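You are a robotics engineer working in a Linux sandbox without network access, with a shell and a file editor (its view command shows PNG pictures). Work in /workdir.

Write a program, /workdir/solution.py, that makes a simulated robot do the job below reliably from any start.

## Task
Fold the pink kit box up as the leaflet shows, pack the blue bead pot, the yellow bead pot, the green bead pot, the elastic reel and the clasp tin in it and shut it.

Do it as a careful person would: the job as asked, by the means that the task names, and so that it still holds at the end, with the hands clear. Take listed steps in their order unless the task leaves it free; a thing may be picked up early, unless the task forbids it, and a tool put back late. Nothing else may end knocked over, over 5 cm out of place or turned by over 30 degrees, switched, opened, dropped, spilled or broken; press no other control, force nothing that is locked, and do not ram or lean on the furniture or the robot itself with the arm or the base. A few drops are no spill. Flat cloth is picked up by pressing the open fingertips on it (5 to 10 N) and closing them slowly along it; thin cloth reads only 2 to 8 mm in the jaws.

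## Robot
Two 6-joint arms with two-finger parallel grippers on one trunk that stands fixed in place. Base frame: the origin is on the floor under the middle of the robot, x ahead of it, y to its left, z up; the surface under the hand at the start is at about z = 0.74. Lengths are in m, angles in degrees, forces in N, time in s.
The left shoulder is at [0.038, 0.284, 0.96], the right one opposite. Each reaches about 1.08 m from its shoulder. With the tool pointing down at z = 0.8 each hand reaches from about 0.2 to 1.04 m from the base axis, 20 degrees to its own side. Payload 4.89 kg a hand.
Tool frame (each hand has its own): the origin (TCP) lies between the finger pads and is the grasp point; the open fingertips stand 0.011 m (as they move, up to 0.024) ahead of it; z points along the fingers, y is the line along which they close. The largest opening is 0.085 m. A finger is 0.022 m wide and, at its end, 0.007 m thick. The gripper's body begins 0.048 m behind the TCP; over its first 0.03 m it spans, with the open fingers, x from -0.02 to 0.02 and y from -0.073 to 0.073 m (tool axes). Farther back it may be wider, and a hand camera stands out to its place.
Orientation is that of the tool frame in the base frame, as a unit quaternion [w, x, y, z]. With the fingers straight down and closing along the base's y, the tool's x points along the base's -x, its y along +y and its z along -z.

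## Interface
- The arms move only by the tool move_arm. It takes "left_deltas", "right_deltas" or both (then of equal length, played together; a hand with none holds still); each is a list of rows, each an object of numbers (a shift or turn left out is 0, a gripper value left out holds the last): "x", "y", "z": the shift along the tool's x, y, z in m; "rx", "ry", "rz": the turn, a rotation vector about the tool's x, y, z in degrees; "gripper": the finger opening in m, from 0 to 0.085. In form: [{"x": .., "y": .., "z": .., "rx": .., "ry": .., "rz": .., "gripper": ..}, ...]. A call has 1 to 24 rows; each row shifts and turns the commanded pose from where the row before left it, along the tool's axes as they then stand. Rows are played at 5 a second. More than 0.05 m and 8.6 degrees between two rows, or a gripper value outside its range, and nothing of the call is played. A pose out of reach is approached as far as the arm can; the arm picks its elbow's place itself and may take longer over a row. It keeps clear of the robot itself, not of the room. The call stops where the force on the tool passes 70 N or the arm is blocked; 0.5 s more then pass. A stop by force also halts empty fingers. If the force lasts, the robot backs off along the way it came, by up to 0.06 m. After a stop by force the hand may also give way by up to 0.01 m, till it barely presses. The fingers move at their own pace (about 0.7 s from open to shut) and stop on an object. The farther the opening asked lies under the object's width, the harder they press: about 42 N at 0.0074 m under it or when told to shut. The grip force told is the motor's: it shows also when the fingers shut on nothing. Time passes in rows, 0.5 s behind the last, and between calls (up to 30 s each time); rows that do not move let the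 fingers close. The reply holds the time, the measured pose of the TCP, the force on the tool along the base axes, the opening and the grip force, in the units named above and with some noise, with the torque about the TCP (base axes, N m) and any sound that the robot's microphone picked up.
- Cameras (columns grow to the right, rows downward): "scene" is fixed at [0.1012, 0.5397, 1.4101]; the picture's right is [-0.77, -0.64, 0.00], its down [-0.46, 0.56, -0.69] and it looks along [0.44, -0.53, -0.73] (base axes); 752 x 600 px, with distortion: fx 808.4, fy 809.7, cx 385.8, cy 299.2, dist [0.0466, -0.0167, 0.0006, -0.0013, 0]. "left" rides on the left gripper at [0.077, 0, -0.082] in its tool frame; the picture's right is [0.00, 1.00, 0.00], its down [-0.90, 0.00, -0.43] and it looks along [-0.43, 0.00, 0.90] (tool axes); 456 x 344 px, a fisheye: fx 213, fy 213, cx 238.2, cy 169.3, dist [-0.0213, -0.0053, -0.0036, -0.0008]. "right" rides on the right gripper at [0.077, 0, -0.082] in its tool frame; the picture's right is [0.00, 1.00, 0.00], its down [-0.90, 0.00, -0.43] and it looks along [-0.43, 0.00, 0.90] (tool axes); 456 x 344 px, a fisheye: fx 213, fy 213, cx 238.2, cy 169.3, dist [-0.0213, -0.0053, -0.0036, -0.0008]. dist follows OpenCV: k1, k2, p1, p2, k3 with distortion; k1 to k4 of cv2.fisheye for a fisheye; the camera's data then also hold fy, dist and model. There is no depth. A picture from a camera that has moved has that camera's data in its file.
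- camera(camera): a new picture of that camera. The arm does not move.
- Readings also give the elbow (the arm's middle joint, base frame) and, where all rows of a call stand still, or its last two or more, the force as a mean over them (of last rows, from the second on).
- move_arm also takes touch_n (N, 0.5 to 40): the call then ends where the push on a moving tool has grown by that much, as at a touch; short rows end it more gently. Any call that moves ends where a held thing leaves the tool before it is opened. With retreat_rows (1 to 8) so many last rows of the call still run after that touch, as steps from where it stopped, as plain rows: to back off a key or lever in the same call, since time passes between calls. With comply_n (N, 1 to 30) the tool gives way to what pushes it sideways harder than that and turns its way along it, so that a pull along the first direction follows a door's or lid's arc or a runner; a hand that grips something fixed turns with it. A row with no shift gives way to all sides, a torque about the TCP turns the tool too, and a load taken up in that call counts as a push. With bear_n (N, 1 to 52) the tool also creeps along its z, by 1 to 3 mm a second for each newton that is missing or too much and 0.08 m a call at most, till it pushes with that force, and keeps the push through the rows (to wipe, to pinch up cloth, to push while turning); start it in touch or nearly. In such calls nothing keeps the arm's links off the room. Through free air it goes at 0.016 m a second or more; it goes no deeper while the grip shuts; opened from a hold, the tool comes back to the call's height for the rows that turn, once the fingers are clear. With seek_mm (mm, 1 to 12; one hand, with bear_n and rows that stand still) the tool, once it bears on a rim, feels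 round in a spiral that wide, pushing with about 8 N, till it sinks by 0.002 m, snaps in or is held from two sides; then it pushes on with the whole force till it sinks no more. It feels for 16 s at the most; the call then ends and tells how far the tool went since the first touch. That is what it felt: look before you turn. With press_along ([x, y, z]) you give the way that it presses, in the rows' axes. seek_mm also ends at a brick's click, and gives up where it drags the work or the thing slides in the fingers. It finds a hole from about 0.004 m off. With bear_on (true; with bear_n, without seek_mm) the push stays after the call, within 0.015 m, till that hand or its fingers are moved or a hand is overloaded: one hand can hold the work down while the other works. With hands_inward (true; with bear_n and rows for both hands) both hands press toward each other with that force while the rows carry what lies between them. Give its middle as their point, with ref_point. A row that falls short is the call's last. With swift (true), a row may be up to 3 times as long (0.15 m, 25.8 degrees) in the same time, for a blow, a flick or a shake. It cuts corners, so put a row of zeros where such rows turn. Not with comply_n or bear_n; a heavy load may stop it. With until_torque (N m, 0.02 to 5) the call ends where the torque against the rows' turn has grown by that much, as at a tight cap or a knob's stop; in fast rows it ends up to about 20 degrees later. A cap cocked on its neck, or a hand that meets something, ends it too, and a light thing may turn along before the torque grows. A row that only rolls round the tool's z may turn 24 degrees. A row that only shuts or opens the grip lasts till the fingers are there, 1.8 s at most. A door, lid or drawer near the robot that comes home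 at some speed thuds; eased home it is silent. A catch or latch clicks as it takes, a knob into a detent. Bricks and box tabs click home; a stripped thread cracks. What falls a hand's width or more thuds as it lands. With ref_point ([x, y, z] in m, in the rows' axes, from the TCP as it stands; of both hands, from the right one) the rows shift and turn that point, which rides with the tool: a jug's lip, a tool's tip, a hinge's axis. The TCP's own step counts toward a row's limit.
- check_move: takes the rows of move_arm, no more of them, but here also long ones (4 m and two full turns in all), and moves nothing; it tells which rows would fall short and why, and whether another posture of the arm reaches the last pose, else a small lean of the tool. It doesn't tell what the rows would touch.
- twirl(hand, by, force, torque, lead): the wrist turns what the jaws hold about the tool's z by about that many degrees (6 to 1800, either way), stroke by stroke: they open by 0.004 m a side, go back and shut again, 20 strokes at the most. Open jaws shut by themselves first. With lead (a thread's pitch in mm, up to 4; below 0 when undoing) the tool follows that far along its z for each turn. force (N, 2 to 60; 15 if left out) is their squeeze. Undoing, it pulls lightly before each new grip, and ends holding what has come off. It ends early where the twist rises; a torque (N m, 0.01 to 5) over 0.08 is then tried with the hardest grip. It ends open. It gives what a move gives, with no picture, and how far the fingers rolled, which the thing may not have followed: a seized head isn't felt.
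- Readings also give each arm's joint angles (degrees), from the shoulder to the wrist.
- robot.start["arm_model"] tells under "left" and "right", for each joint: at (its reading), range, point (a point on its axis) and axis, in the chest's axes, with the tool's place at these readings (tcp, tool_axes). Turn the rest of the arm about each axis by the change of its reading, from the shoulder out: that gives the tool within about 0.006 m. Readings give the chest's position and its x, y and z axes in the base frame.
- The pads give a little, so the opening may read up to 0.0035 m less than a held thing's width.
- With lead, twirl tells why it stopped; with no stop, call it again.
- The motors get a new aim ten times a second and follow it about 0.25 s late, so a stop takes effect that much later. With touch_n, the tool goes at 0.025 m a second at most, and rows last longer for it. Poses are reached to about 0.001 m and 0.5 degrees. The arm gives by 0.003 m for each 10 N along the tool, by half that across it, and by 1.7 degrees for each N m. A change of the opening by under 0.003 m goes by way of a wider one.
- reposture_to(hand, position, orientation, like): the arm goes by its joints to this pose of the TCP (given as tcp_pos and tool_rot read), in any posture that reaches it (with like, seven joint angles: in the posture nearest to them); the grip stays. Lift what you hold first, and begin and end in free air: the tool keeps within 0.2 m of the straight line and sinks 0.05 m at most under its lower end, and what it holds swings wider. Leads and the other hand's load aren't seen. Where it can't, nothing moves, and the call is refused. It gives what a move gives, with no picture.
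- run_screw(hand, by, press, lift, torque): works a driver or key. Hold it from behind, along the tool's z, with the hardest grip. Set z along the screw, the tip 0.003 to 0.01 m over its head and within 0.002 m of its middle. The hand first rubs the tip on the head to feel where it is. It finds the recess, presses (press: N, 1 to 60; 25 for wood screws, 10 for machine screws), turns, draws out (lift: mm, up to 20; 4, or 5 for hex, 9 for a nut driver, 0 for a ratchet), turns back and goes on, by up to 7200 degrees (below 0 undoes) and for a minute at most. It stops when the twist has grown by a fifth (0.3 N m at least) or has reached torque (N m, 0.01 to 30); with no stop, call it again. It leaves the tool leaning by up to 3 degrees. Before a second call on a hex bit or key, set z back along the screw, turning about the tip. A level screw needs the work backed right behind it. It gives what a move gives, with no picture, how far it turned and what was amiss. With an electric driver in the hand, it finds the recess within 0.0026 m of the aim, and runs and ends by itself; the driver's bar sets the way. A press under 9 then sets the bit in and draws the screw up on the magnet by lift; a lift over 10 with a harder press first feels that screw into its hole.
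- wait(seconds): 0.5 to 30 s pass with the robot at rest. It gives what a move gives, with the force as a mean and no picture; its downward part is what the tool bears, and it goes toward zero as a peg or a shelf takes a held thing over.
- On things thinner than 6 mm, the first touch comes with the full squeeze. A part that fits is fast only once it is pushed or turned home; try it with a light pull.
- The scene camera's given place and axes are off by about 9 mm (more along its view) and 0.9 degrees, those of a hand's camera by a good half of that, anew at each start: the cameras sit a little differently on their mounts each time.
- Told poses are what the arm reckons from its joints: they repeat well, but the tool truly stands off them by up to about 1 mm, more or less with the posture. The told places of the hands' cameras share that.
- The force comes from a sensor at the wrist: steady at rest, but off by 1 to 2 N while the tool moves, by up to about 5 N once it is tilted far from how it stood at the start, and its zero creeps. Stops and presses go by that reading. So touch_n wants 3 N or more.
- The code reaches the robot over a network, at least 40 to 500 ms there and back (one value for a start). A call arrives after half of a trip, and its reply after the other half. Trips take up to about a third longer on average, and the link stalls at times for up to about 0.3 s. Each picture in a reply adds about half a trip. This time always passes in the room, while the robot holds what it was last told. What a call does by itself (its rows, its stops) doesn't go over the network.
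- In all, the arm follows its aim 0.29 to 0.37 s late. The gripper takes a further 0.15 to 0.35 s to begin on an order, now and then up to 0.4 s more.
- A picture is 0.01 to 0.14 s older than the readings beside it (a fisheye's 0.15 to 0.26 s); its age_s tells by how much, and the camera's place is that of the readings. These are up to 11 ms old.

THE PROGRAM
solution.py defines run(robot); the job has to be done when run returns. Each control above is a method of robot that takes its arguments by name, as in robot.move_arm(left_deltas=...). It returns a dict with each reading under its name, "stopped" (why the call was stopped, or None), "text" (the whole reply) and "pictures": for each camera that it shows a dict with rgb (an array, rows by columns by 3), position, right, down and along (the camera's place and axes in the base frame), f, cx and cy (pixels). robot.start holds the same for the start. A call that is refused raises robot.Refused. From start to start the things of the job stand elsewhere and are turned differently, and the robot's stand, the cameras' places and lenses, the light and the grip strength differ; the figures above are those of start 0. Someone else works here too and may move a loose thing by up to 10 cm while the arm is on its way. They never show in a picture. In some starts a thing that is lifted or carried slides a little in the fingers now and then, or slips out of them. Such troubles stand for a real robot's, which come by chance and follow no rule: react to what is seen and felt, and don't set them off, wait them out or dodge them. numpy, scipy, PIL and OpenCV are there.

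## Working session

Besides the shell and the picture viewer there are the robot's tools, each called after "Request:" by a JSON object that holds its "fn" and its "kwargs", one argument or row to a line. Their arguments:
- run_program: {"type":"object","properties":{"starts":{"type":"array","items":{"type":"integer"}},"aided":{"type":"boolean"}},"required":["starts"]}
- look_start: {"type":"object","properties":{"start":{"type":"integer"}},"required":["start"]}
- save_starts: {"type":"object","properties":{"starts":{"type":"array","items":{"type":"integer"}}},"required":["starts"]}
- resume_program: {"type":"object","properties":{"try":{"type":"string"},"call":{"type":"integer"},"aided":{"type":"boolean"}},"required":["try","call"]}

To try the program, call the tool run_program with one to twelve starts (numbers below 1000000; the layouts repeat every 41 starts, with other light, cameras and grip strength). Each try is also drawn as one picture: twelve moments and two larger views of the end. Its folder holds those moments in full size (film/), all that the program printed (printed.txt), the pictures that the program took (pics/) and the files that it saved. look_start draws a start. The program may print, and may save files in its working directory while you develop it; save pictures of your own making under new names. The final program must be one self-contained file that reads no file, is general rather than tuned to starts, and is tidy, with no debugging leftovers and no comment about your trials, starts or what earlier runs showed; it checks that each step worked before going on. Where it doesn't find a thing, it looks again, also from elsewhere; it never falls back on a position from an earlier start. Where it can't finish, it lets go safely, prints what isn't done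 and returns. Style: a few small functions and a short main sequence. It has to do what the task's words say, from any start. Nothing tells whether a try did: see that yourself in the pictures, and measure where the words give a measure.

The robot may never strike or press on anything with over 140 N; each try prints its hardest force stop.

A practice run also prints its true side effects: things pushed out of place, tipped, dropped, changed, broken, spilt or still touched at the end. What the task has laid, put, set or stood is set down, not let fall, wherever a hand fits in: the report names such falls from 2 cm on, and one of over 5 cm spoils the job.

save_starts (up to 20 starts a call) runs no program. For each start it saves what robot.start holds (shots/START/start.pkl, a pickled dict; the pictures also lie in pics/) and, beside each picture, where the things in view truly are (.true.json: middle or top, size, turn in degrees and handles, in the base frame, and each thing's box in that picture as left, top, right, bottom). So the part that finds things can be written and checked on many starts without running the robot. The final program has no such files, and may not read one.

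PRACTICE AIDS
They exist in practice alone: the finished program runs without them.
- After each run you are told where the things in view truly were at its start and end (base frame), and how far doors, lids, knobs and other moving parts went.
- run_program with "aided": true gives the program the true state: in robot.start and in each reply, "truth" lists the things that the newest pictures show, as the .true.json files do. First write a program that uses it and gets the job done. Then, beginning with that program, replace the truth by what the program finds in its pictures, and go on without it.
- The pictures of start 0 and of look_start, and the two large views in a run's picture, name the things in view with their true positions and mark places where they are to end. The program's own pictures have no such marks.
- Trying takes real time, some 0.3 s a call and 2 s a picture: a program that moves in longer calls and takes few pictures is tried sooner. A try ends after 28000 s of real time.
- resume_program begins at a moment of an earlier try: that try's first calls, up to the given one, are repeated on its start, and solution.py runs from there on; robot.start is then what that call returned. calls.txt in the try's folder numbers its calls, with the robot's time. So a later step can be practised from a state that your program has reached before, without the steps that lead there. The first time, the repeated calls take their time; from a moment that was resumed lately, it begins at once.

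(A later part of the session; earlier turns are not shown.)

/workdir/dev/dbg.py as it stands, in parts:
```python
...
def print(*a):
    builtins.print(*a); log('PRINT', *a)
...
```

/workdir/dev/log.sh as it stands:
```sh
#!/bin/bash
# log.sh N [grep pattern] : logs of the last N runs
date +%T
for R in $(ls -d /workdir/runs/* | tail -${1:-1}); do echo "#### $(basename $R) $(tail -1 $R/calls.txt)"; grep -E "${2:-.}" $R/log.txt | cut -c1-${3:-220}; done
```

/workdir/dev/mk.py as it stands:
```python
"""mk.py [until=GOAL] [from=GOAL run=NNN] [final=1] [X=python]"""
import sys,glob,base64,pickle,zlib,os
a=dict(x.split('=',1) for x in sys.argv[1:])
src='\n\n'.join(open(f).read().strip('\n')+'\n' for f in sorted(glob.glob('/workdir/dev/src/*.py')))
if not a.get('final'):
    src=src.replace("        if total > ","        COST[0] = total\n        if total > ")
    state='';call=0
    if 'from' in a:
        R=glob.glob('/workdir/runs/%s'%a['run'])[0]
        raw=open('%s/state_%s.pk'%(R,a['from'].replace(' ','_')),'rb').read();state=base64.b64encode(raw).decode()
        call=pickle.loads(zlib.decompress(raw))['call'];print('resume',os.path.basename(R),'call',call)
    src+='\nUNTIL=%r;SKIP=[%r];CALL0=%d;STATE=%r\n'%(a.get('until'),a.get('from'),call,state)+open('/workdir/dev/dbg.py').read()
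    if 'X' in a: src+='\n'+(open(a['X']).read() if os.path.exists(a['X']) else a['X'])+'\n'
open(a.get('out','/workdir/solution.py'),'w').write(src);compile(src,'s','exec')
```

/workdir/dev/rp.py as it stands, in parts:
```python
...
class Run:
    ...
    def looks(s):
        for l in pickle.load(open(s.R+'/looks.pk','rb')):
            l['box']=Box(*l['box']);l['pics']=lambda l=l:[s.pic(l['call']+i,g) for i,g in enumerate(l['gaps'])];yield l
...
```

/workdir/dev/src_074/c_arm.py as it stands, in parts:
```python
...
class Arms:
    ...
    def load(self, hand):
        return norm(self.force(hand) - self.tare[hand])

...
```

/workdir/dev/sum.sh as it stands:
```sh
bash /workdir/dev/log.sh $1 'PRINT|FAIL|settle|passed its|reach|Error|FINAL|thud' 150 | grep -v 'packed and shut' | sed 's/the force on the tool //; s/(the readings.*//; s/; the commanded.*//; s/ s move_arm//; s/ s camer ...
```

```bash
cd /workdir; bash dev/sum.sh 077; for d in runs/077_*; do echo $d; grep -E "heard|left the tool" $d/log.txt | cut -c1-120; grep "roll_front l2[0-9]\|roll_front l0 .* r2[0-9]" $d/moves.txt; done; cat runs/077_start2/log.txt | head -40 | cut -c1-170
```

```text
00:36:24
#### 063_start45 327 726.4
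  189 settle 3.6 -> [ 2.7 -0.8  2.2] [-0.1  0.8 -1. ]
  [301] ['shut'] stopped in row 2 (left hand): passed its limit at 70 N 
PRINT lid shut: stopped in row 2 (left hand): passed its limit at 70 N 
FINAL fw90 wt83 iw96 bw36 lid92 flap87 rs90 rw91 rfe90 rbe89 ls90 lw89 lfe90 lbe88
FINAL 323 b-0,4,11 b-41,4,11 b45,3,11 c0,46,11 e-0,-44,11
#### 063_start48 302 682.2
FINAL fw90 wt83 iw96 bw37 lid92 flap87 rs90 rw90 rfe90 rbe87 ls90 lw94 lfe90 lbe90
FINAL 299 b-40,5,11 b3,6,11 b46,4,11 c1,49,11 e-0,-42,11
#### 063_start49 293 686.6
FINAL fw89 wt85 iw94 bw36 lid93 flap87 rs90 rw92 rfe90 rbe91 ls90 lw93 lfe90 lbe89
FINAL 290 b-42,5,11 b2,5,11 b47,6,11 c1,47,11 e1,-41,11
#### 063_start51 309 681.1
  145 settle 3.5 -> [-0.1  0.2 -3.4] [ 0.5 -0.   0.6]
PRINT green bead pot packed: the fingers missed the green bead pot
FINAL fw90 wt82 iw97 bw36 lid93 flap87 rs90 rw89 rfe90 rbe89 ls90 lw89 lfe90 lbe87
FINAL 306 b-41,5,11 b1,3,11 b47,4,11 c2,44,11 e3,-44,11
#### 063_start55 349 870.4
  136 settle 3.3 -> [ 1.5  0.4 -2.8]
PRINT left wing in: the left wing rests at 120 degrees
  218 settle 3.1 -> [ 1.4 -2.4  1.3] [-1.4  0.1  0.5]
PRINT green bead pot packed: the fingers missed the green bead pot
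  277 lookFAIL err[-0.5  1.2 -0.4]
FINAL fw90 wt82 iw97 bw38 lid93 flap86 rs90 rw88 rfe90 rbe88 ls90 lw91 lfe90 lbe89
FINAL 346 b-42,5,11 b3,3,11 b45,4,11 c0,46,11 e0,-44,11
#### 063_start56 394 858.4
  142 settle 3.4 -> [-1.3 -1.2  0.6] [-0.7  1.  -2.9]
  213 settle 3.2 -> [0.1 2.1 2.4]
PRINT clasp tin packed: stopped in row 1 (right hand): the held thing left the tool
PRINT clasp tin packed: the clasp tin is not to be seen
FINAL fw90 wt82 iw97 bw38 lid92 flap87 rs90 rw90 rfe90 rbe88 ls90 lw90 lfe90 lbe89
FINAL 391 b-45,7,11 b0,5,11 b42,6,11 c-2,47,11 e-1,-40,11
#### 063_start57 305 869.1
  154 settle 3.3 -> [-1.1  0.8 -2.9] [-1.  -0.7 -0.1]
PRINT green bead pot packed: the fingers missed the green bead pot
FINAL fw90 wt82 iw98 bw36 lid93 flap87 rs90 rw91 rfe90 rbe89 ls90 lw89 lfe90 lbe89
FINAL 302 b-45,5,11 b1,2,11 b47,0,11 c1,43,11 e3,-47,11
#### 063_start64 301 827.1
FINAL fw90 wt84 iw96 bw88 lid93 flap87 rs90 rw88 rfe90 rbe89 ls90 lw91 lfe90 lbe89
FINAL 298 b-41,7,11 b2,6,11 b45,8,11 c2,50,11 e1,-40,11
#### 063_start78 296 784.0
  182 settle 3.2 -> [-2.4  1.6  1.1] [-0.4 -1.7 -0.6]
FINAL fw89 wt86 iw93 bw36 lid94 flap86 rs90 rw92 rfe90 rbe88 ls90 lw90 lfe90 lbe88
FINAL 293 b-2,7,11 b-47,8,11 b40,8,11 c-2,51,11 e-1,-39,11
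#### 064_start39 509 1039.9
  130 settle 3.6 -> [-0.   2.4 -2.6]
PRINT blue bead pot packed: the blue bead pot has slipped out
PRINT yellow bead pot packed: the yellow bead pot has slipped out
PRINT yellow bead pot packed: the yellow bead pot is not to be seen
PRINT yellow bead pot packed: the yellow bead pot is not to be seen
PRINT yellow bead pot packed: the yellow bead pot is not to be seen
PRINT yellow bead pot packed: the yellow bead pot is not to be seen
PRINT yellow bead pot packed: the yellow bead pot is not to be seen
FAIL yellow bead pot packed
  [407] ['travel', 'dev_follow'] heard: thud
PRINT green bead pot packed: the green bead pot has slipped out
  [432] ['travel', 'dev_follow'] heard: thud
PRINT elastic reel packed: the elastic reel has slipped out
  [463] ['travel', 'dev_follow'] heard: thud
PRINT clasp tin packed: the clasp tin has slipped out
FINAL fw90 wt82 iw97 bw36 lid93 flap86 rs90 rw91 rfe90 rbe90 ls90 lw91 lfe90 lbe89
FINAL 505 b-61,-51,21 b4,0,11 b40,5,11 c1,44,11 e-49,4,11
#### 064_start42 480 1062.7
  [219] ['travel', 'dev_follow'] heard: thud
PRINT blue bead pot packed: the blue bead pot has slipped out
PRINT blue bead pot packed: the blue bead pot is not to be seen
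PRINT blue bead pot packed: the blue bead pot is not to be seen
PRINT blue bead pot packed: the blue bead pot is not to be seen
  [346] ['travel', 'dev_follow'] heard: thud
PRINT yellow bead pot packed: the yellow bead pot has slipped out
  [371] ['travel', 'dev_follow'] heard: thud
PRINT green bead pot packed: the green bead pot has slipped out
  [397] ['travel', 'dev_follow'] heard: thud
PRINT elastic reel packed: the elastic reel has slipped out
  [422] ['travel', 'dev_follow'] heard: thud
PRINT clasp tin packed: the clasp tin has slipped out
PRINT clasp tin packed: the clasp tin does not come down where it should
FINAL fw90 wt83 iw96 bw36 lid92 flap87 rs90 rw88 rfe90 rbe91 ls90 lw88 lfe90 lbe89
FINAL 477 b-48,9,11 b47,1,11 b8,1,11 c2,-38,11 e-0,52,11
#### 064_start46 382 930.6
PRINT blue bead pot packed: the blue bead pot has slipped out
  [245] ['travel', 'dev_follow'] heard: thud
PRINT yellow bead pot packed: the yellow bead pot has slipped out
  [271] ['travel', 'dev_follow'] heard: thud
PRINT green bead pot packed: the green bead pot has slipped out
PRINT elastic reel packed: the elastic reel has slipped out
PRINT elastic reel packed: the elastic reel first had to be drawn into the open
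PRINT clasp tin packed: the clasp tin first had to be drawn into the open
PRINT clasp tin packed: the clasp tin has slipped out
FINAL fw90 wt83 iw96 bw35 lid92 flap88 rs90 rw88 rfe90 rbe89 ls92 lw91 lfe90 lbe90
FINAL 378 b-2,1,11 b-48,5,11 b35,4,11 c1,48,11 e-12,-45,11
#### 064_start61 424 904.5
  179 settle 3.4 -> [ 0.  -2.2 -2.5] [-0.3  0.5  0.7]
  233 settle 3.0 -> [ 0.  -1.1 -0.3] [-2.8  0.8 -0.6]
  [249] ['travel', 'dev_follow'] heard: thud
PRINT blue bead pot packed: the blue bead pot has slipped out
  [274] ['travel', 'dev_follow'] heard: thud
PRINT yellow bead pot packed: the yellow bead pot has slipped out
  [299] ['travel', 'dev_follow'] heard: thud
PRINT green bead pot packed: the green bead pot has slipped out
PRINT elastic reel packed: the elastic reel has slipped out
  346 settle 3.3 -> [2.8 1.4 0.7]
  [350] ['travel', 'dev_follow'] heard: thud
PRINT clasp tin packed: the clasp tin has slipped out
PRINT clasp tin packed: the clasp tin first had to be drawn into the open
PRINT clasp tin packed: the clasp tin first had to be drawn into the open
PRINT clasp tin packed: the clasp tin first had to be drawn into the open
PRINT clasp tin packed: stopped in row 5 (right hand): changed by as much as was asked
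PRINT clasp tin packed: stopped in row 5 (right hand): changed by as much as was asked
FAIL clasp tin packed
FINAL fw90 wt82 iw97 bw27 lid93 flap87 rs91 rw92 rfe90 rbe86 ls90 lw91 lfe90 lbe89
FINAL 421 b-1,-7,11 b-41,1,11 b39,0,11 c11,47,11 e-0,-47,11
#### 064_start62 789 1344.0
  182 settle 3.6 -> [ 2.5 -1.9  1.8] [ 0.3 -0.2 -1.3]
PRINT blue bead pot packed: the fingers missed the blue bead pot
  [230] ['travel', 'dev_follow'] heard: thud
PRINT blue bead pot packed: the blue bead pot has slipped out
PRINT blue bead pot packed: the blue bead pot is not to be seen
PRINT blue bead pot packed: the blue bead pot is not to be seen
PRINT blue bead pot packed: the blue bead pot is not to be seen
PRINT blue bead pot packed: the blue bead pot is not to be seen
FAIL blue bead pot packed
PRINT yellow bead pot packed: the yellow bead pot has slipped out
  [381] ['travel', 'dev_follow'] heard: thud
PRINT green bead pot packed: the green bead pot has slipped out
PRINT green bead pot packed: the green bead pot does not come down where it should
PRINT green bead pot packed: the green bead pot does not come down where it should
PRINT green bead pot packed: the green bead pot does not come down where it should
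PRINT green bead pot packed: the green bead pot does not come down where it should
PRINT green bead pot packed: the green bead pot does not come down where it should
FAIL green bead pot packed
PRINT elastic reel packed: the elastic reel has slipped out
PRINT elastic reel packed: the elastic reel is not to be seen
PRINT elastic reel packed: the elastic reel is not to be seen
PRINT elastic reel packed: the elastic reel is not to be seen
PRINT elastic reel packed: the elastic reel is not to be seen
PRINT elastic reel packed: the elastic reel is not to be seen
FAIL elastic reel packed
  [641] ['travel', 'dev_follow'] heard: thud
PRINT clasp tin packed: the clasp tin has slipped out
PRINT clasp tin packed: the clasp tin does not come down where it should
PRINT clasp tin packed: the clasp tin is not to be seen
PRINT clasp tin packed: the clasp tin is not to be seen
  [764] ['shut', 'dev_follow'] stopped in row 2 (left hand): passed its limit at 70 N 
PRINT lid shut: stopped in row 2 (left hand): passed its limit at 70 N 
FINAL fw90 wt83 iw96 bw88 lid93 flap86 rs90 rw92 rfe90 rbe87 ls90 lw89 lfe90 lbe88
FINAL 786 b-104,136,8 b-53,-4,11 b8,6,11 c45,3,11 e-24,32,11
#### 064_start65 373 795.1
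  190 settle 3.6 -> [ 3.1 -1.6  0.5] [-1.5  0.4 -0.8]
PRINT blue bead pot packed: the blue bead pot has slipped out
PRINT yellow bead pot packed: the yellow bead pot has slipped out
PRINT green bead pot packed: the green bead pot has slipped out
  [305] ['travel', 'dev_follow'] heard: thud
PRINT elastic reel packed: the elastic reel has slipped out
  [330] ['travel', 'dev_follow'] heard: thud
PRINT clasp tin packed: the clasp tin has slipped out
FINAL fw90 wt82 iw97 bw35 lid94 flap86 rs90 rw91 rfe90 rbe88 ls92 lw90 lfe90 lbe90
FINAL 369 b-2,-2,11 b-49,5,21 b35,2,11 c2,-41,11 e-1,51,11
#### 064_start69 407 884.9
  [213] ['travel', 'dev_follow'] heard: thud
PRINT blue bead pot packed: the blue bead pot has slipped out
  [238] ['travel', 'dev_follow'] heard: thud
PRINT yellow bead pot packed: the yellow bead pot has slipped out
PRINT yellow bead pot packed: the fingers missed the yellow bead pot
PRINT yellow bead pot packed: the fingers missed the yellow bead pot
PRINT yellow bead pot packed: the fingers missed the yellow bead pot
PRINT yellow bead pot packed: the fingers missed the yellow bead pot
PRINT yellow bead pot packed: the fingers missed the yellow bead pot
FAIL yellow bead pot packed
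  [298] ['travel', 'dev_follow'] heard: thud
PRINT green bead pot packed: the green bead pot has slipped out
PRINT elastic reel packed: the fingers missed the elastic reel
  [331] ['travel', 'dev_follow'] heard: thud
PRINT elastic reel packed: the elastic reel has slipped out
  [360] ['travel', 'dev_follow'] heard: thud | stopped in row 14 (right hand): the held thing left the tool
PRINT clasp tin packed: the clasp tin has slipped out
PRINT clasp tin packed: test drop
FINAL fw90 wt82 iw97 bw31 lid92 flap88 rs90 rw91 rfe90 rbe89 ls90 lw92 lfe90 lbe89
FINAL 404 b-109,35,18 b3,-1,11 b44,0,11 c-2,48,11 e-47,1,11
#### 064_start73 641 1286.7
  [211] ['travel', 'dev_follow'] heard: thud
PRINT blue bead pot packed: the blue bead pot has slipped out
PRINT blue bead pot packed: the blue bead pot is not to be seen
PRINT blue bead pot packed: the blue bead pot is not to be seen
PRINT blue bead pot packed: the blue bead pot is not to be seen
PRINT blue bead pot packed: the blue bead pot is not to be seen
PRINT blue bead pot packed: the blue bead pot is not to be seen
FAIL blue bead pot packed
  [366] ['travel', 'dev_follow'] heard: thud
PRINT yellow bead pot packed: the yellow bead pot has slipped out
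PRINT yellow bead pot packed: the yellow bead pot does not come down where it should
PRINT yellow bead pot packed: the yellow bead pot does not come down where it should
PRINT yellow bead pot packed: the yellow bead pot does not come down where it should
PRINT yellow bead pot packed: the yellow bead pot does not come down where it should
PRINT yellow bead pot packed: the yellow bead pot does not come down where it should
FAIL yellow bead pot packed
PRINT green bead pot packed: the green bead pot has slipped out
PRINT green bead pot packed: stopped in row 5 (left hand): changed by as much as was asked
PRINT green bead pot packed: stopped in row 5 (left hand): changed by as much as was asked
PRINT green bead pot packed: the green bead pot does not come down where it should
PRINT green bead pot packed: stopped in row 5 (right hand): changed by as much as was asked
PRINT green bead pot packed: stopped in row 5 (right hand): changed by as much as was asked
FAIL green bead pot packed
PRINT elastic reel packed: the elastic reel has slipped out
PRINT clasp tin packed: the clasp tin has slipped out
FINAL fw90 wt84 iw96 bw36 lid93 flap87 rs90 rw90 rfe90 rbe88 ls90 lw91 lfe90 lbe89
FINAL 638 b-131,-75,8 b-4,2,11 b28,24,11 c-43,14,11 e7,5,28
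#### 065_start45 305 665.5
PRINT start lid=46.6 flap=72.7 lw=89.3 rw=91.0 fw=89.7 wt=82.9 [] [ 0.9 -0.4 12.9] [ 0.1 -0.1  1.4] None
PRINT after bw=90.5 lid=47.0 flap=72.7 lw=89.3 rw=91.0 fw=89.5 wt=83.1 [array([593., 145., 767.])] [ 0.5 -1.3  0.2] [0.6 0.3 1.9] None
#### 066_start45 425 854.8
  [17] ['_run_code', '<module>'] stopped in row 4 (left hand): passed its limit at 70 N 
  [20] ['_run_code', '<module>'] stopped in row 2 (left hand): passed its limit at 70 N 
  [55] ['_run_code', '<module>'] stopped in row 4 (left hand): passed its limit at 70 N 
  [112] ['_run_code', '<module>'] stopped in row 4 (left hand): passed its limit at 70 N 
PRINT fast 9 13 13 18 10! 13 13 14 14 17 17 17 11 11 14 12 13 12 9 10 13 11 10 8 9 7 11 12 14 9
PRINT slow 11 13 13 17! 18 14 16 15 14 10 11 10 19! 9 10 12 10 9 16 11 11 13 13 9 8 12 14! 17 11 9
#### 067_start45 601 1114.7
PRINT axis 75 8.5 16.953333333333337 press stops 0.0 release stops 0.0
PRINT out 75 8.3 16.978666666666665 press stops 0.0 release stops 0.0
#### 068_start47 303 711.1
FINAL fw90 wt82 iw97 bw33 lid93 flap86 rs90 rw92 rfe90 rbe87 ls90 lw92 lfe90 lbe89
FINAL 300 b-41,6,11 b2,4,11 b46,6,11 c1,48,11 e1,-41,11
#### 068_start50 311 761.9
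FINAL fw90 wt82 iw97 bw88 lid93 flap87 rs90 rw90 rfe90 rbe88 ls90 lw91 lfe90 lbe89
FINAL 308 b-0,5,11 b-43,5,11 b45,4,11 c-2,-38,11 e-1,52,11
#### 068_start52 321 822.7
FINAL fw90 wt83 iw96 bw87 lid92 flap87 rs90 rw89 rfe90 rbe89 ls90 lw89 lfe90 lbe89
FINAL 317 b-0,5,11 b-39,5,11 b48,6,11 c-0,50,11 e-1,-40,11
#### 068_start53 285 685.9
FINAL fw90 wt82 iw97 bw36 lid92 flap87 rs90 rw89 rfe90 rbe88 ls90 lw93 lfe90 lbe89
FINAL 281 b-42,4,11 b2,2,11 b45,3,11 c2,47,11 e1,-46,11
#### 068_start54 317 744.8
  219 settle 3.3 -> [ 1.2 -0.1 -0.3] [-1.   3.1 -0.1]
FINAL fw90 wt82 iw97 bw36 lid92 flap87 rs90 rw90 rfe90 rbe88 ls90 lw91 lfe90 lbe89
FINAL 314 b-1,7,11 b-41,7,11 b41,6,11 c-0,47,11 e-2,-41,11
#### 068_start58 295 678.2
  141 settle 3.2 -> [-0.4  0.1 -1.2] [-2.5 -1.6  1.1]
  186 settle 3.2 -> [ 1.7  0.2 -0.4] [ 2.4  2.2 -0.2]
  [257] ['begin', 'travel'] heard: thud | stopped in row 14 (left hand): the held thing left the tool
PRINT clasp tin packed: the clasp tin has slipped out
FINAL fw90 wt84 iw95 bw27 lid93 flap87 rs90 rw88 rfe90 rbe88 ls90 lw91 lfe90 lbe89
FINAL 292 b-42,2,11 b2,1,11 b44,1,11 c-3,47,11 e-0,-44,11
#### 068_start59 301 697.3
FINAL fw90 wt82 iw97 bw36 lid93 flap87 rs90 rw88 rfe90 rbe88 ls90 lw93 lfe90 lbe89
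FINAL 298 b-41,7,11 b2,5,11 b46,8,11 c0,49,11 e-0,-39,11
#### 068_start63 287 729.9
  206 settle 3.2 -> [ 1.7  2.7 -0.2]
FINAL fw90 wt82 iw98 bw37 lid92 flap87 rs90 rw90 rfe90 rbe88 ls90 lw90 lfe90 lbe89
FINAL 283 b-42,5,11 b2,4,11 b45,6,11 c1,50,11 e1,-42,11
#### 068_start82 341 772.1
  153 settle 3.1 -> [ 2.9 -0.8 -0.3] [-2.1 -0.6 -0.4]
PRINT yellow bead pot packed: the yellow bead pot does not come down where it should
PRINT yellow bead pot packed: the yellow bead pot does not come down where it should
FINAL fw90 wt83 iw96 bw88 lid93 flap87 rs90 rw92 rfe90 rbe88 ls90 lw90 lfe90 lbe89
FINAL 338 b-43,2,11 b4,4,11 b43,2,11 c-2,45,11 e-2,-44,11
#### 068_start85 313 736.9
PRINT left wing in: the left wing rests at 120 degrees
PRINT blue bead pot packed: the fingers missed the blue bead pot
FINAL fw90 wt82 iw97 bw35 lid93 flap87 rs90 rw90 rfe90 rbe88 ls90 lw93 lfe90 lbe89
FINAL 309 b-41,8,11 b45,8,11 b5,8,11 c2,49,11 e2,-41,11
#### 068_start86 310 744.1
FINAL fw90 wt81 iw98 bw36 lid92 flap87 rs90 rw92 rfe90 rbe88 ls90 lw91 lfe90 lbe89
FINAL 306 b-42,4,11 b0,2,11 b44,5,11 c-1,46,11 e-0,-42,11
#### 068_start97 300 719.5
FINAL fw90 wt82 iw97 bw36 lid92 flap87 rs90 rw90 rfe90 rbe89 ls90 lw92 lfe90 lbe89
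FINAL 297 b-1,4,11 b-40,5,11 b44,5,11 c0,49,11 e-1,-41,11
#### 069_start101 281 683.2
#### 069_start106 343 937.7
#### 069_start111 315 751.2
#### 069_start116 308 696.7
#### 069_start119 297 701.2
#### 069_start124 304 698.8
#### 069_start130 305 715.7
#### 069_start133 299 742.5
#### 069_start138 299 696.5
#### 069_start150 293 749.8
#### 069_start155 293 675.3
#### 069_start40 305 730.5
#### 070_start150 40 98.2
  [21] ['fold_up', 'pry_up'] stopped in row 14 (left hand): passed its limit at 70 N 
PRINT right side up: stopped in row 14 (left hand): passed its limit at 70 N 
#### 071_start150 58 87.8
  [30] ['fold_up', 'pry_up'] stopped in row 1 (left hand): passed its limit at 70 N 
PRINT right side up: stopped in row 1 (left hand): passed its limit at 70 N 
#### 072_start106 64 180.5
#### 072_start119 56 136.3
#### 072_start133 56 144.7
#### 072_start155 56 134.3
#### 073_start119 181 464.5
#### 073_start133 191 516.6
  112 settle 3.2 -> [-1.7  0.3 -2.6] [ 1.6  0.6 -0.8]
  162 settle 3.5 -> [-1.1  2.2 -2.4] [-0.4  0.4 -1.7]
#### 073_start150 170 470.6
  160 settle 3.0 -> [ 0.7 -0.8  0.4] [ 1.   1.2 -2.5]
#### 074_start164 316 745.9
#### 074_start167 296 749.2
#### 074_start168 307 688.5
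#### 074_start170 138 289.9
#### 074_start172 293 779.4
#### 074_start173 287 678.4
#### 074_start180 295 688.1
#### 074_start189 296 756.9
#### 074_start192 296 698.4
#### 074_start195 295 707.8
#### 074_start200 299 702.2
#### 074_start203 315 824.4
#### 075_start164 136 326.0
  124 settle 3.1 -> [-0.3  0.1 -1.4] [ 1.9 -1.5 -1.9]
#### 075_start170 130 316.1
  90 settle 3.0 -> [1.8 0.1 2.3] [-1.2  1.  -0.5]
  118 settle 3.1 -> [ 0.1 -0.2 -0.2] [-0.8 -0.  -2.8]
#### 075_start203 138 368.9
PRINT inner wall rolled over: stopped in row 7 (left hand): the held thing left the tool
#### 076_start133 134 338.5
#### 077_start11 149 342.7
#### 077_start12 122 289.0
#### 077_start133 140 346.9
  118 settle 3.0 -> [-1.2  1.9 -2. ] [ 1.5 -1.   0.2]
#### 077_start164 131 312.9
#### 077_start170 124 302.4
#### 077_start2 140 325.5
#### 077_start5 123 286.1
#### 077_start6 124 326.9
runs/077_start11
  [147] ['roll_front'] heard: click, click
145 332.1 roll_front l21 F[ -9.5 -12.7  13. ] g0.0475 r0 F[ 2.6  7.8 34.6] g0.0000
147 339.3 roll_front l22 F[-6.8 -8.9  6.6] g0.0469 r0 F[ 1.6  8.4 34.9] g0.0000
runs/077_start12
  [120] ['roll_front'] heard: click, click
120 284.8 roll_front l21 F[ -1.6 -12.6   7.1] g0.0481 r0 F[-4.2  5.8 38.8] g0.0000
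runs/077_start133
  [138] ['roll_front'] heard: click, click
138 342.4 roll_front l21 F[-9.1 -5.3  7. ] g0.0471 r0 F[ 5.   5.3 27.6] g0.0000
runs/077_start164
  [129] ['roll_front'] heard: click, click
129 309.4 roll_front l21 F[-5.2 -6.3  5.3] g0.0473 r0 F[ 0.7  2.5 32.7] g0.0000
runs/077_start170
  [122] ['roll_front'] heard: click, click
122 299.2 roll_front l21 F[-8.4 -2.7  5.7] g0.0464 r0 F[ 3.4  1.8 36.2] g0.0000
runs/077_start2
  [138] ['roll_front'] heard: click, click
136 314.5 roll_front l21 F[ -4.1 -16.4   6.9] g0.0479 r0 F[-3.5  9.2 42.3] g0.0000
138 322.1 roll_front l22 F[ -5.4 -18.3  10.2] g0.0483 r0 F[-2.  11.6 41.7] g0.0000
runs/077_start5
  [121] ['roll_front'] heard: click, click
121 281.3 roll_front l21 F[  0.2 -12.5   8.1] g0.0475 r0 F[-4.5  5.2 37.8] g0.0000
runs/077_start6
  [122] ['roll_front'] heard: click, click
122 323.2 roll_front l21 F[-8.1 -4.6  5.9] g0.0476 r0 F[ 6.3  2.5 29.7] g0.0000
== blank found  call 0 t 0 real 0
  14 survey err[-0.1 -0.4 -0.5] ela:2 cla:2 gre:2 blu:2 yel:2
  mounts [  6.2   0.9 -11.7   0.2   0.4   0.9] [-0.5 -1.8  6.4  0.   0.4 -0.1]
== right side up  call 14 t 20 real 40
  14 choose left spin 0 at [0. 0.] | other tip [-6.3 30.5 18.7] lean [-0.  0.] yaw 16 | cost 0.5 (0.0s)
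  16 look err[-0.1 -0.4 -0.5]
  22 look err[ 0.8 -0.8  0.3] moved[-25.7  50.6  -0.2]
  22 choose left spin 0 at [ 7.6 -2. ] | other tip [-3.1  2.5  0.6] lean [-14.  26.] yaw 30 | cost 2.2 (0.5s)
  25 look err[ 0.8 -2.   0.2]
  37 look err[ 1.2 -1.3 -0.3] moved[-2.5 -0.1 -0.5] rs=88/88 rfe=-16/-18 rbe=-17/-18
== left side up  call 37 t 83 real 107
  37 choose left spin 0 at [0. 0.] | other tip [-9.8 24.4 19.9] lean [-8. 13.] yaw 25 | cost 0.9 (0.0s)
  39 look err[ 1.2 -1.3 -0.3]
  45 look err[-0.  -1.5 -0.1] moved[-2.3 15.   0.2]
  45 choose left spin 180 at [-7.6 -2. ] | other tip [4.3 2.6 0.9] lean [-19.  34.] yaw 6 | cost 4.0 (0.5s)
  48 look err[ 0.3 -1.7 -0.1]
  60 look err[ 0.1 -1.3 -0.3] ls=87/89 lfe=-18/-18 lbe=-17/-18
== right back ear in  call 60 t 142 real 175
  60 choose right spin 0 at [0. 0.] | other tip [ -4. -19.  20.] lean [-0. -1.] yaw 1 | cost 1.3 (0.0s)
  62 look err[ 0.1 -1.3 -0.3]
  68 look err[-0.2  0.5  0.3] moved[-52.9  86.5  -2.4]
  68 choose right spin 60 at [0. 0.] | other tip [ 1.1 -3.   0.6] lean [-10. -17.] yaw -2 | cost 1.5 (0.7s)
  71 look err[-0.  -0.5  0.3]
  78 look err[ 0.2 -2.3  0.4] rs=81/82 rbe=84/88
== left back ear in  call 78 t 176 real 222
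  78 choose right spin 0 at [0. 0.] | other tip [ 1.1 -2.9 -0.7] lean [-10. -17.] yaw -2 | cost -1.1 (0.9s)
  81 look err[ 1.3 -2.   0.3] rs=86/82 rbe=88/88
  87 look err[ 1.  -1.6  0.2] ls=79/81 lbe=92/87
== right front ear in  call 87 t 196 real 253
  88 choose left spin 180 at [0. 0.] | other tip [3.  2.4 0.6] lean [-17.  10.] yaw 88 | cost 2.3 (0.8s)
  91 look err[ 1.4 -0.1  0.2] ls=86/81 lbe=88/87
  99 look err[ 0.8 -0.5 -0.1] rs=88/89 rfe=88/88
== left front ear in  call 99 t 223 real 293
  99 choose left spin 180 at [0. 0.] | other tip [-3.   2.4  0.6] lean [17. 10.] yaw 92 | cost 2.3 (0.9s)
  103 look err[ 0.2 -0.3  0.3]
  111 look err[ 1.2 -0.5 -0.4] ls=88/89 lfe=86/87
== front wall up  call 111 t 252 real 327
  112 choose left spin 0 at [ 0.  -8.2] | other tip [1.1 4.  0.6] lean [-10.  17.] yaw 2 | cost 6.9 (0.2s)
  115 look err[ 0.1  0.4 -0.5]
  125 look err[ 0.2 -1.5 -0.4] fw=49/? wt=47/49 iw=17/16grep: /workdir/runs/069_start101/log.txt: No such file or directory
grep: /workdir/runs/069_start106/log.txt: No such file or directory
grep: /workdir/runs/069_start111/log.txt: No such file or directory
grep: /workdir/runs/069_start116/log.txt: No such file or directory
grep: /workdir/runs/069_start119/log.txt: No such file or directory
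grep: /workdir/runs/069_start124/log.txt: No such file or directory
grep: /workdir/runs/069_start130/log.txt: No such file or directory
grep: /workdir/runs/069_start133/log.txt: No such file or directory
grep: /workdir/runs/069_start138/log.txt: No such file or directory
grep: /workdir/runs/069_start150/log.txt: No such file or directory
grep: /workdir/runs/069_start155/log.txt: No such file or directory
grep: /workdir/runs/069_start40/log.txt: No such file or directory
grep: /workdir/runs/074_start164/log.txt: No such file or directory
grep: /workdir/runs/074_start167/log.txt: No such file or directory
grep: /workdir/runs/074_start168/log.txt: No such file or directory
grep: /workdir/runs/074_start170/log.txt: No such file or directory
grep: /workdir/runs/074_start172/log.txt: No such file or directory
grep: /workdir/runs/074_start173/log.txt: No such file or directory
grep: /workdir/runs/074_start180/log.txt: No such file or directory
grep: /workdir/runs/074_start189/log.txt: No such file or directory
grep: /workdir/runs/074_start192/log.txt: No such file or directory
grep: /workdir/runs/074_start195/log.txt: No such file or directory
grep: /workdir/runs/074_start200/log.txt: No such file or directory
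grep: /workdir/runs/074_start203/log.txt: No such file or directory
```

View /workdir/runs/077_start2/film.png

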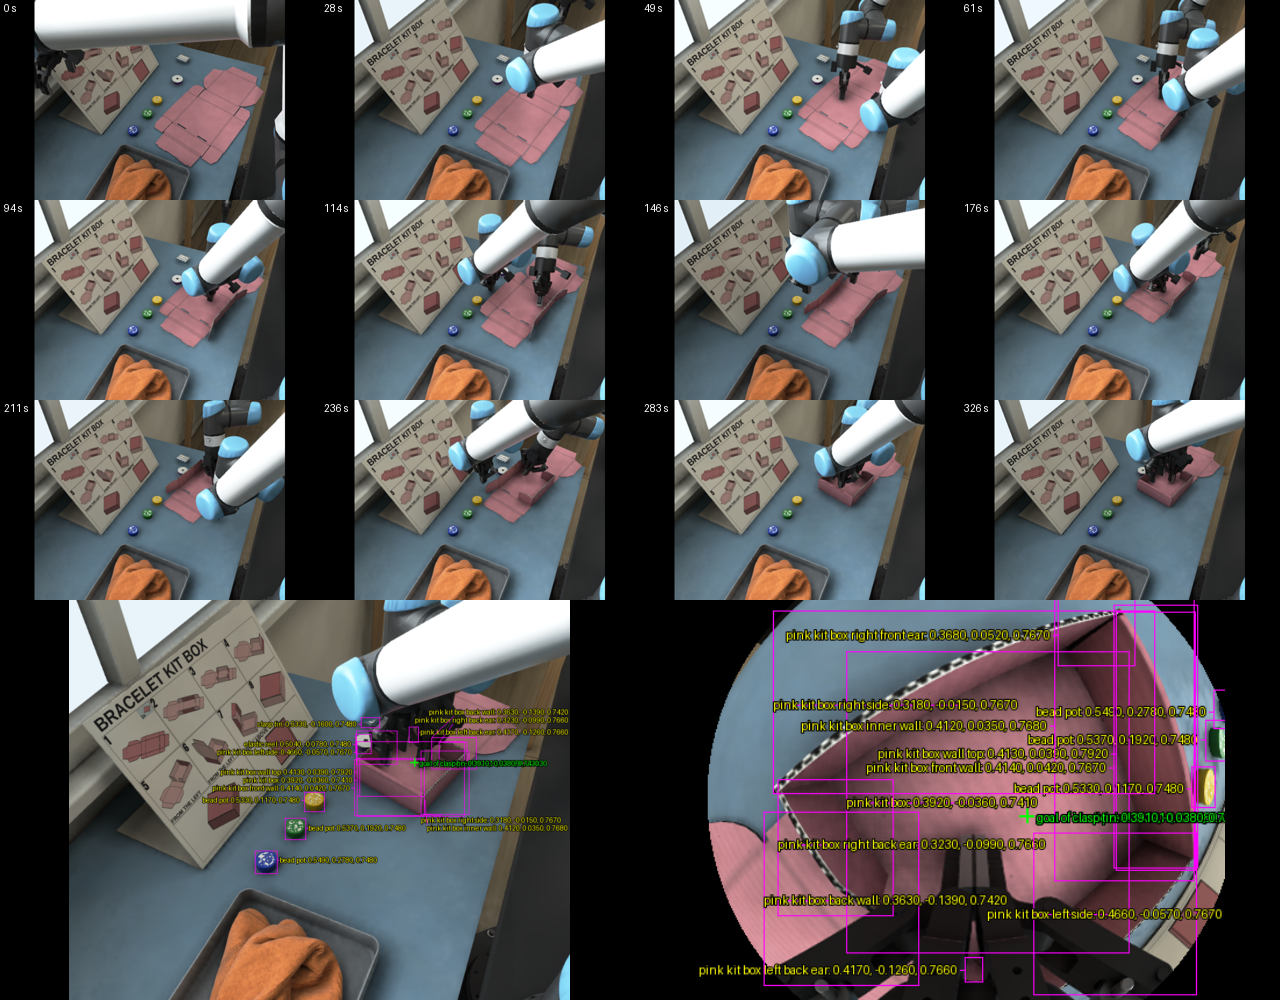

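```bash
cd /workdir && python3 - <<'EOF'
import pickle,numpy as np
L=pickle.load(open('runs/077_start2/looks.pk','rb'))
for l in L:
    r=[np.round(t['centre'][:2],3) for t in l['items'] if t['name']=='elastic reel']
    b=l['truth'].get('pink kit box')
    print(l['call'], r[:1], np.round(l['things'].get('elastic reel',np.eye(4))[:2,3],3), b and np.round(b['centre'][:2],3))
EOF
sed -n 40,70p runs/077_start2/moves.txt | cut -c1-130; grep roll_front runs/077_start2/moves.txt runs/077_start11/moves.txt | cut -c1-140; tail -3 runs/077_start2/log.txt runs/077_start11/log.txt
```

```text
16 [array([ 0.506, -0.02 ])] [ 0.504 -0.021] [0.345 0.126]
21 [array([ 0.506, -0.02 ])] [ 0.504 -0.021] [0.358 0.07 ]
24 [array([ 0.506, -0.02 ])] [ 0.506 -0.021] [0.358 0.07 ]
36 [array([ 0.506, -0.02 ])] [ 0.506 -0.021] [0.361 0.07 ]
39 [array([ 0.506, -0.02 ])] [ 0.506 -0.021] [0.361 0.07 ]
44 [array([ 0.506, -0.02 ])] [ 0.506 -0.021] [0.358 0.055]
47 [array([ 0.506, -0.02 ])] [ 0.505 -0.02 ] [0.358 0.055]
59 [array([ 0.504, -0.078])] [ 0.505 -0.02 ] [0.357 0.056]
62 [array([ 0.504, -0.078])] [ 0.503 -0.078] [0.357 0.056]
67 [array([ 0.504, -0.078])] [ 0.503 -0.078] [ 0.387 -0.039]
70 [array([ 0.504, -0.078])] [ 0.503 -0.078] [ 0.387 -0.039]
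77 [array([ 0.504, -0.078])] [ 0.503 -0.078] [ 0.387 -0.04 ]
80 [array([ 0.504, -0.078])] [ 0.503 -0.078] [ 0.388 -0.04 ]
86 [array([ 0.504, -0.078])] [ 0.503 -0.078] [ 0.388 -0.04 ]
90 [array([ 0.504, -0.078])] [ 0.503 -0.079] [ 0.388 -0.039]
98 [array([ 0.504, -0.078])] [ 0.503 -0.079] [ 0.388 -0.039]
102 [array([ 0.504, -0.078])] [ 0.503 -0.079] [ 0.388 -0.039]
110 [array([ 0.504, -0.078])] [ 0.503 -0.079] [ 0.389 -0.039]
114 [array([ 0.504, -0.078])] [ 0.503 -0.079] [ 0.388 -0.039]
124 [array([ 0.504, -0.078])] [ 0.503 -0.079] [ 0.389 -0.04 ]
128 [array([ 0.504, -0.078])] [ 0.503 -0.079] [ 0.389 -0.04 ]
65 154.7 make_room l0 F[ 0.9 -1.2  0.6] g0.0000 r19 F[-1.3  4.2  9.4] g0.0000
66 156.2 make_room>lift l0 F[ 0.3 -0.8  0.8] g0.0000 r4 F[-0.2  0.5 -0.3] g0.0000
69 161.4 begin_held>begin>travel l10 F[1.6 0.3 0.1] g0.0000 r10 F[0.1 0.6 0.1] g0.0000
72 164.6 fold_ear>begin_held>land l5 F[ 1.4 -0.3  0.4] g0.0000 r5 F[ 0.  -0.2  0.7] g0.0000
73 166.3 fold_ear>begin_held>land l5 F[ 1.7 -0.7  0.5] g0.0000 r5 F[-0.1  0.3  0.6] g0.0000
74 168.5 fold_ear>begin_held l7 F[-6.1  3.5 34.9] g0.0000 r0 F[-0.1  0.6  0.5] g0.0000
75 172.4 fold_ear l0 F[-5.5  3.2 34.4] g0.0000 r16 F[ 1.  -0.4  0.7] g0.0000
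76 176.4 fold_ear l0 F[-5.7  3.5 33.4] g0.0000 r12 F[0.2 0.7 0.7] g0.0000
79 183.8 begin_held>begin>travel l0 F[-4.5  2.2 33.5] g0.0000 r13 F[0.  0.4 0.3] g0.0000
82 186.9 begin_held>land>land l0 F[-4.5  2.2 33.4] g0.0000 r5 F[0.4 0.4 0.8] g0.0000
83 188.6 begin_held>land>land l0 F[-4.2  2.3 33.8] g0.0000 r5 F[-0.5  0.5  0.9] g0.0000
84 192.5 fold_ear l0 F[-4.   2.3 33.3] g0.0000 r16 F[-0.3  0.2  0.7] g0.0000
85 195.7 fold_ear l0 F[-2.6  2.7 33.3] g0.0000 r12 F[0.1 0.1 0.7] g0.0000
88 199.2 begin_held>begin>lift l4 F[ 1.6 -0.9 -0.2] g0.0000 r0 F[0.2 0.3 0.7] g0.0000
89 203.7 begin_held>begin>travel l15 F[ 0.7 -1.3 -0.3] g0.0000 r15 F[ 0.3 -0.3  1.2] g0.0000
92 206.8 fold_ear>begin_held>land l5 F[ 0.6 -0.2  0.3] g0.0000 r5 F[ 0.1 -0.3  1.1] g0.0000
93 208.5 fold_ear>begin_held>land l5 F[ 0.4 -0.5  0.8] g0.0000 r5 F[0.4 0.  1.8] g0.0000
94 210.6 fold_ear>begin_held l0 F[ 1.1 -0.4  0.9] g0.0000 r7 F[-7.4 -2.6 37.1] g0.0000
95 214.5 fold_ear l16 F[1.2 0.3 0.8] g0.0000 r0 F[-6.9 -2.6 37.4] g0.0000
96 218.5 fold_ear l12 F[ 1.4 -0.3  1.3] g0.0000 r0 F[-6.8 -1.7 37.2] g0.0000
97 223.0 fold_ear l19 F[ 0.3 -1.1  0.5] g0.0000 r0 F[-4.8 -1.1 35.8] g0.0000
100 227.3 begin_held>begin>lift l0 F[ 0.4 -0.3  0.5] g0.0000 r4 F[ 0.5 -0.3  1.1] g0.0000
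101 232.3 begin_held>begin>travel l18 F[ 0.1 -1.1  0.8] g0.0000 r18 F[0.3 1.2 0.2] g0.0000
104 236.1 fold_ear>begin_held>land l5 F[ 0.5 -0.4  0.8] g0.0000 r5 F[0.8 1.1 0.5] g0.0000
105 237.8 fold_ear>begin_held>land l5 F[ 0.6 -0.8  0.7] g0.0000 r5 F[0.8 1.1 0.3] g0.0000
106 240.0 fold_ear>begin_held l0 F[ 0.4 -0.7  0.5] g0.0000 r7 F[-3.7 -1.6 31.1] g0.0000
107 243.9 fold_ear l16 F[0.7 0.3 2.7] g0.0000 r0 F[-3.3 -1.3 30.4] g0.0000
108 247.0 fold_ear l12 F[ 0.9 -1.1  0.1] g0.0000 r0 F[-3.1 -1.9 30.6] g0.0000
109 251.7 fold_ear l19 F[ 0.8 -0.5  0.7] g0.0000 r0 F[-3.3 -1.3 31.1] g0.0000
112 255.0 begin_held>begin>lift l0 F[ 0.7 -0.5  0.7] g0.0000 r4 F[1.1 1.  0. ] g0.0000
113 258.8 begin_held>begin>travel l14 F[ 0.4 -0.8  0.8] g0.0000 r14 F[1.4 0.2 0.8] g0.0000
runs/077_start2/moves.txt:130 297.6 roll_front>begin_held>land l5 F[ 0.8 -0.4  0.8] g0.0452 r5 F[1.  0.1 1.6] g0.0000
runs/077_start2/moves.txt:131 299.3 roll_front>begin_held>land l5 F[ 1.6 -0.3  0.8] g0.0452 r5 F[0.4 0.5 1.7] g0.0000
runs/077_start2/moves.txt:132 301.6 roll_front>begin_held l0 F[ 1.1 -1.   1.4] g0.0452 r8 F[-8.8 -1.9 45.3] g0.0000
runs/077_start2/moves.txt:133 305.1 roll_front l14 F[2.1 1.5 0.2] g0.0452 r0 F[-8.6 -2.3 45.5] g0.0000
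runs/077_start2/moves.txt:134 307.0 roll_front l6 F[ 0.7 -0.7  2.4] g0.0452 r0 F[-8.  -1.8 45.1] g0.0000
runs/077_start2/moves.txt:135 309.6 roll_front l9 F[ 1.  -4.6  1.6] g0.0456 r0 F[-8.1 -1.6 45.1] g0.0000
runs/077_start2/moves.txt:136 314.5 roll_front l21 F[ -4.1 -16.4   6.9] g0.0479 r0 F[-3.5  9.2 42.3] g0.0000
runs/077_start2/moves.txt:137 316.4 roll_front l6 F[0.2 0.2 0.8] g0.0452 r0 F[-3.7  7.8 43.9] g0.0000
runs/077_start2/moves.txt:138 322.1 roll_front l22 F[ -5.4 -18.3  10.2] g0.0483 r0 F[-2.  11.6 41.7] g0.0000
runs/077_start2/moves.txt:139 324.1 roll_front l6 F[ 0.  -0.7  0.1] g0.0452 r0 F[-2.1 10.5 41.7] g0.0000
runs/077_start2/moves.txt:140 325.5 roll_front>lift l3 F[ 0.7 -1.6  0. ] g0.0452 r0 F[-2.   9.6 42.4] g0.0000
runs/077_start11/moves.txt:139 314.9 roll_front>begin_held>land l5 F[0.  0.2 1. ] g0.0452 r5 F[0.1 1.6 0.6] g0.0000
runs/077_start11/moves.txt:140 316.7 roll_front>begin_held>land l5 F[-0.2 -0.1  0.8] g0.0452 r5 F[-0.5  1.1  0.6] g0.0000
runs/077_start11/moves.txt:141 318.9 roll_front>begin_held l0 F[-0.1  0.4  0.2] g0.0452 r7 F[-5.9 -3.7 37.9] g0.0000
runs/077_start11/moves.txt:142 322.5 roll_front l14 F[1.2 1.7 0.4] g0.0452 r0 F[-5.7 -3.3 37.7] g0.0000
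runs/077_start11/moves.txt:143 324.5 roll_front l6 F[0.2 2.2 1.8] g0.0452 r0 F[-5.7 -3.1 37.6] g0.0000
runs/077_start11/moves.txt:144 327.1 roll_front l9 F[-1.7 -2.1  2.7] g0.0455 r0 F[-5.6 -2.8 37.7] g0.0000
runs/077_start11/moves.txt:145 332.1 roll_front l21 F[ -9.5 -12.7  13. ] g0.0475 r0 F[ 2.6  7.8 34.6] g0.0000
runs/077_start11/moves.txt:146 334.1 roll_front l6 F[-0.2  0.2 -0.2] g0.0452 r0 F[ 1.4  7.3 35.3] g0.0000
runs/077_start11/moves.txt:147 339.3 roll_front l22 F[-6.8 -8.9  6.6] g0.0469 r0 F[ 1.6  8.4 34.9] g0.0000
runs/077_start11/moves.txt:148 341.3 roll_front l6 F[ 0.   0.1 -0.7] g0.0452 r0 F[ 1.1  7.8 35.4] g0.0000
runs/077_start11/moves.txt:149 342.7 roll_front>lift l3 F[ 0.  -0.1 -0.5] g0.0452 r0 F[ 1.4  7.4 35.5] g0.0000tail: option used in invalid context -- 3
```

```bash
cd /workdir && python3 dev/mk.py final=1 && cp solution.py dev/final_078.py && rm -rf dev/src_078 && cp -r dev/src dev/src_078 && awk 'length>120' solution.py | wc -l && python3 -m pyflakes solution.py 2>&1 | head -3; wc -l solution.py
```

```text
0
python3.13: No module named pyflakes
1378 solution.py
```

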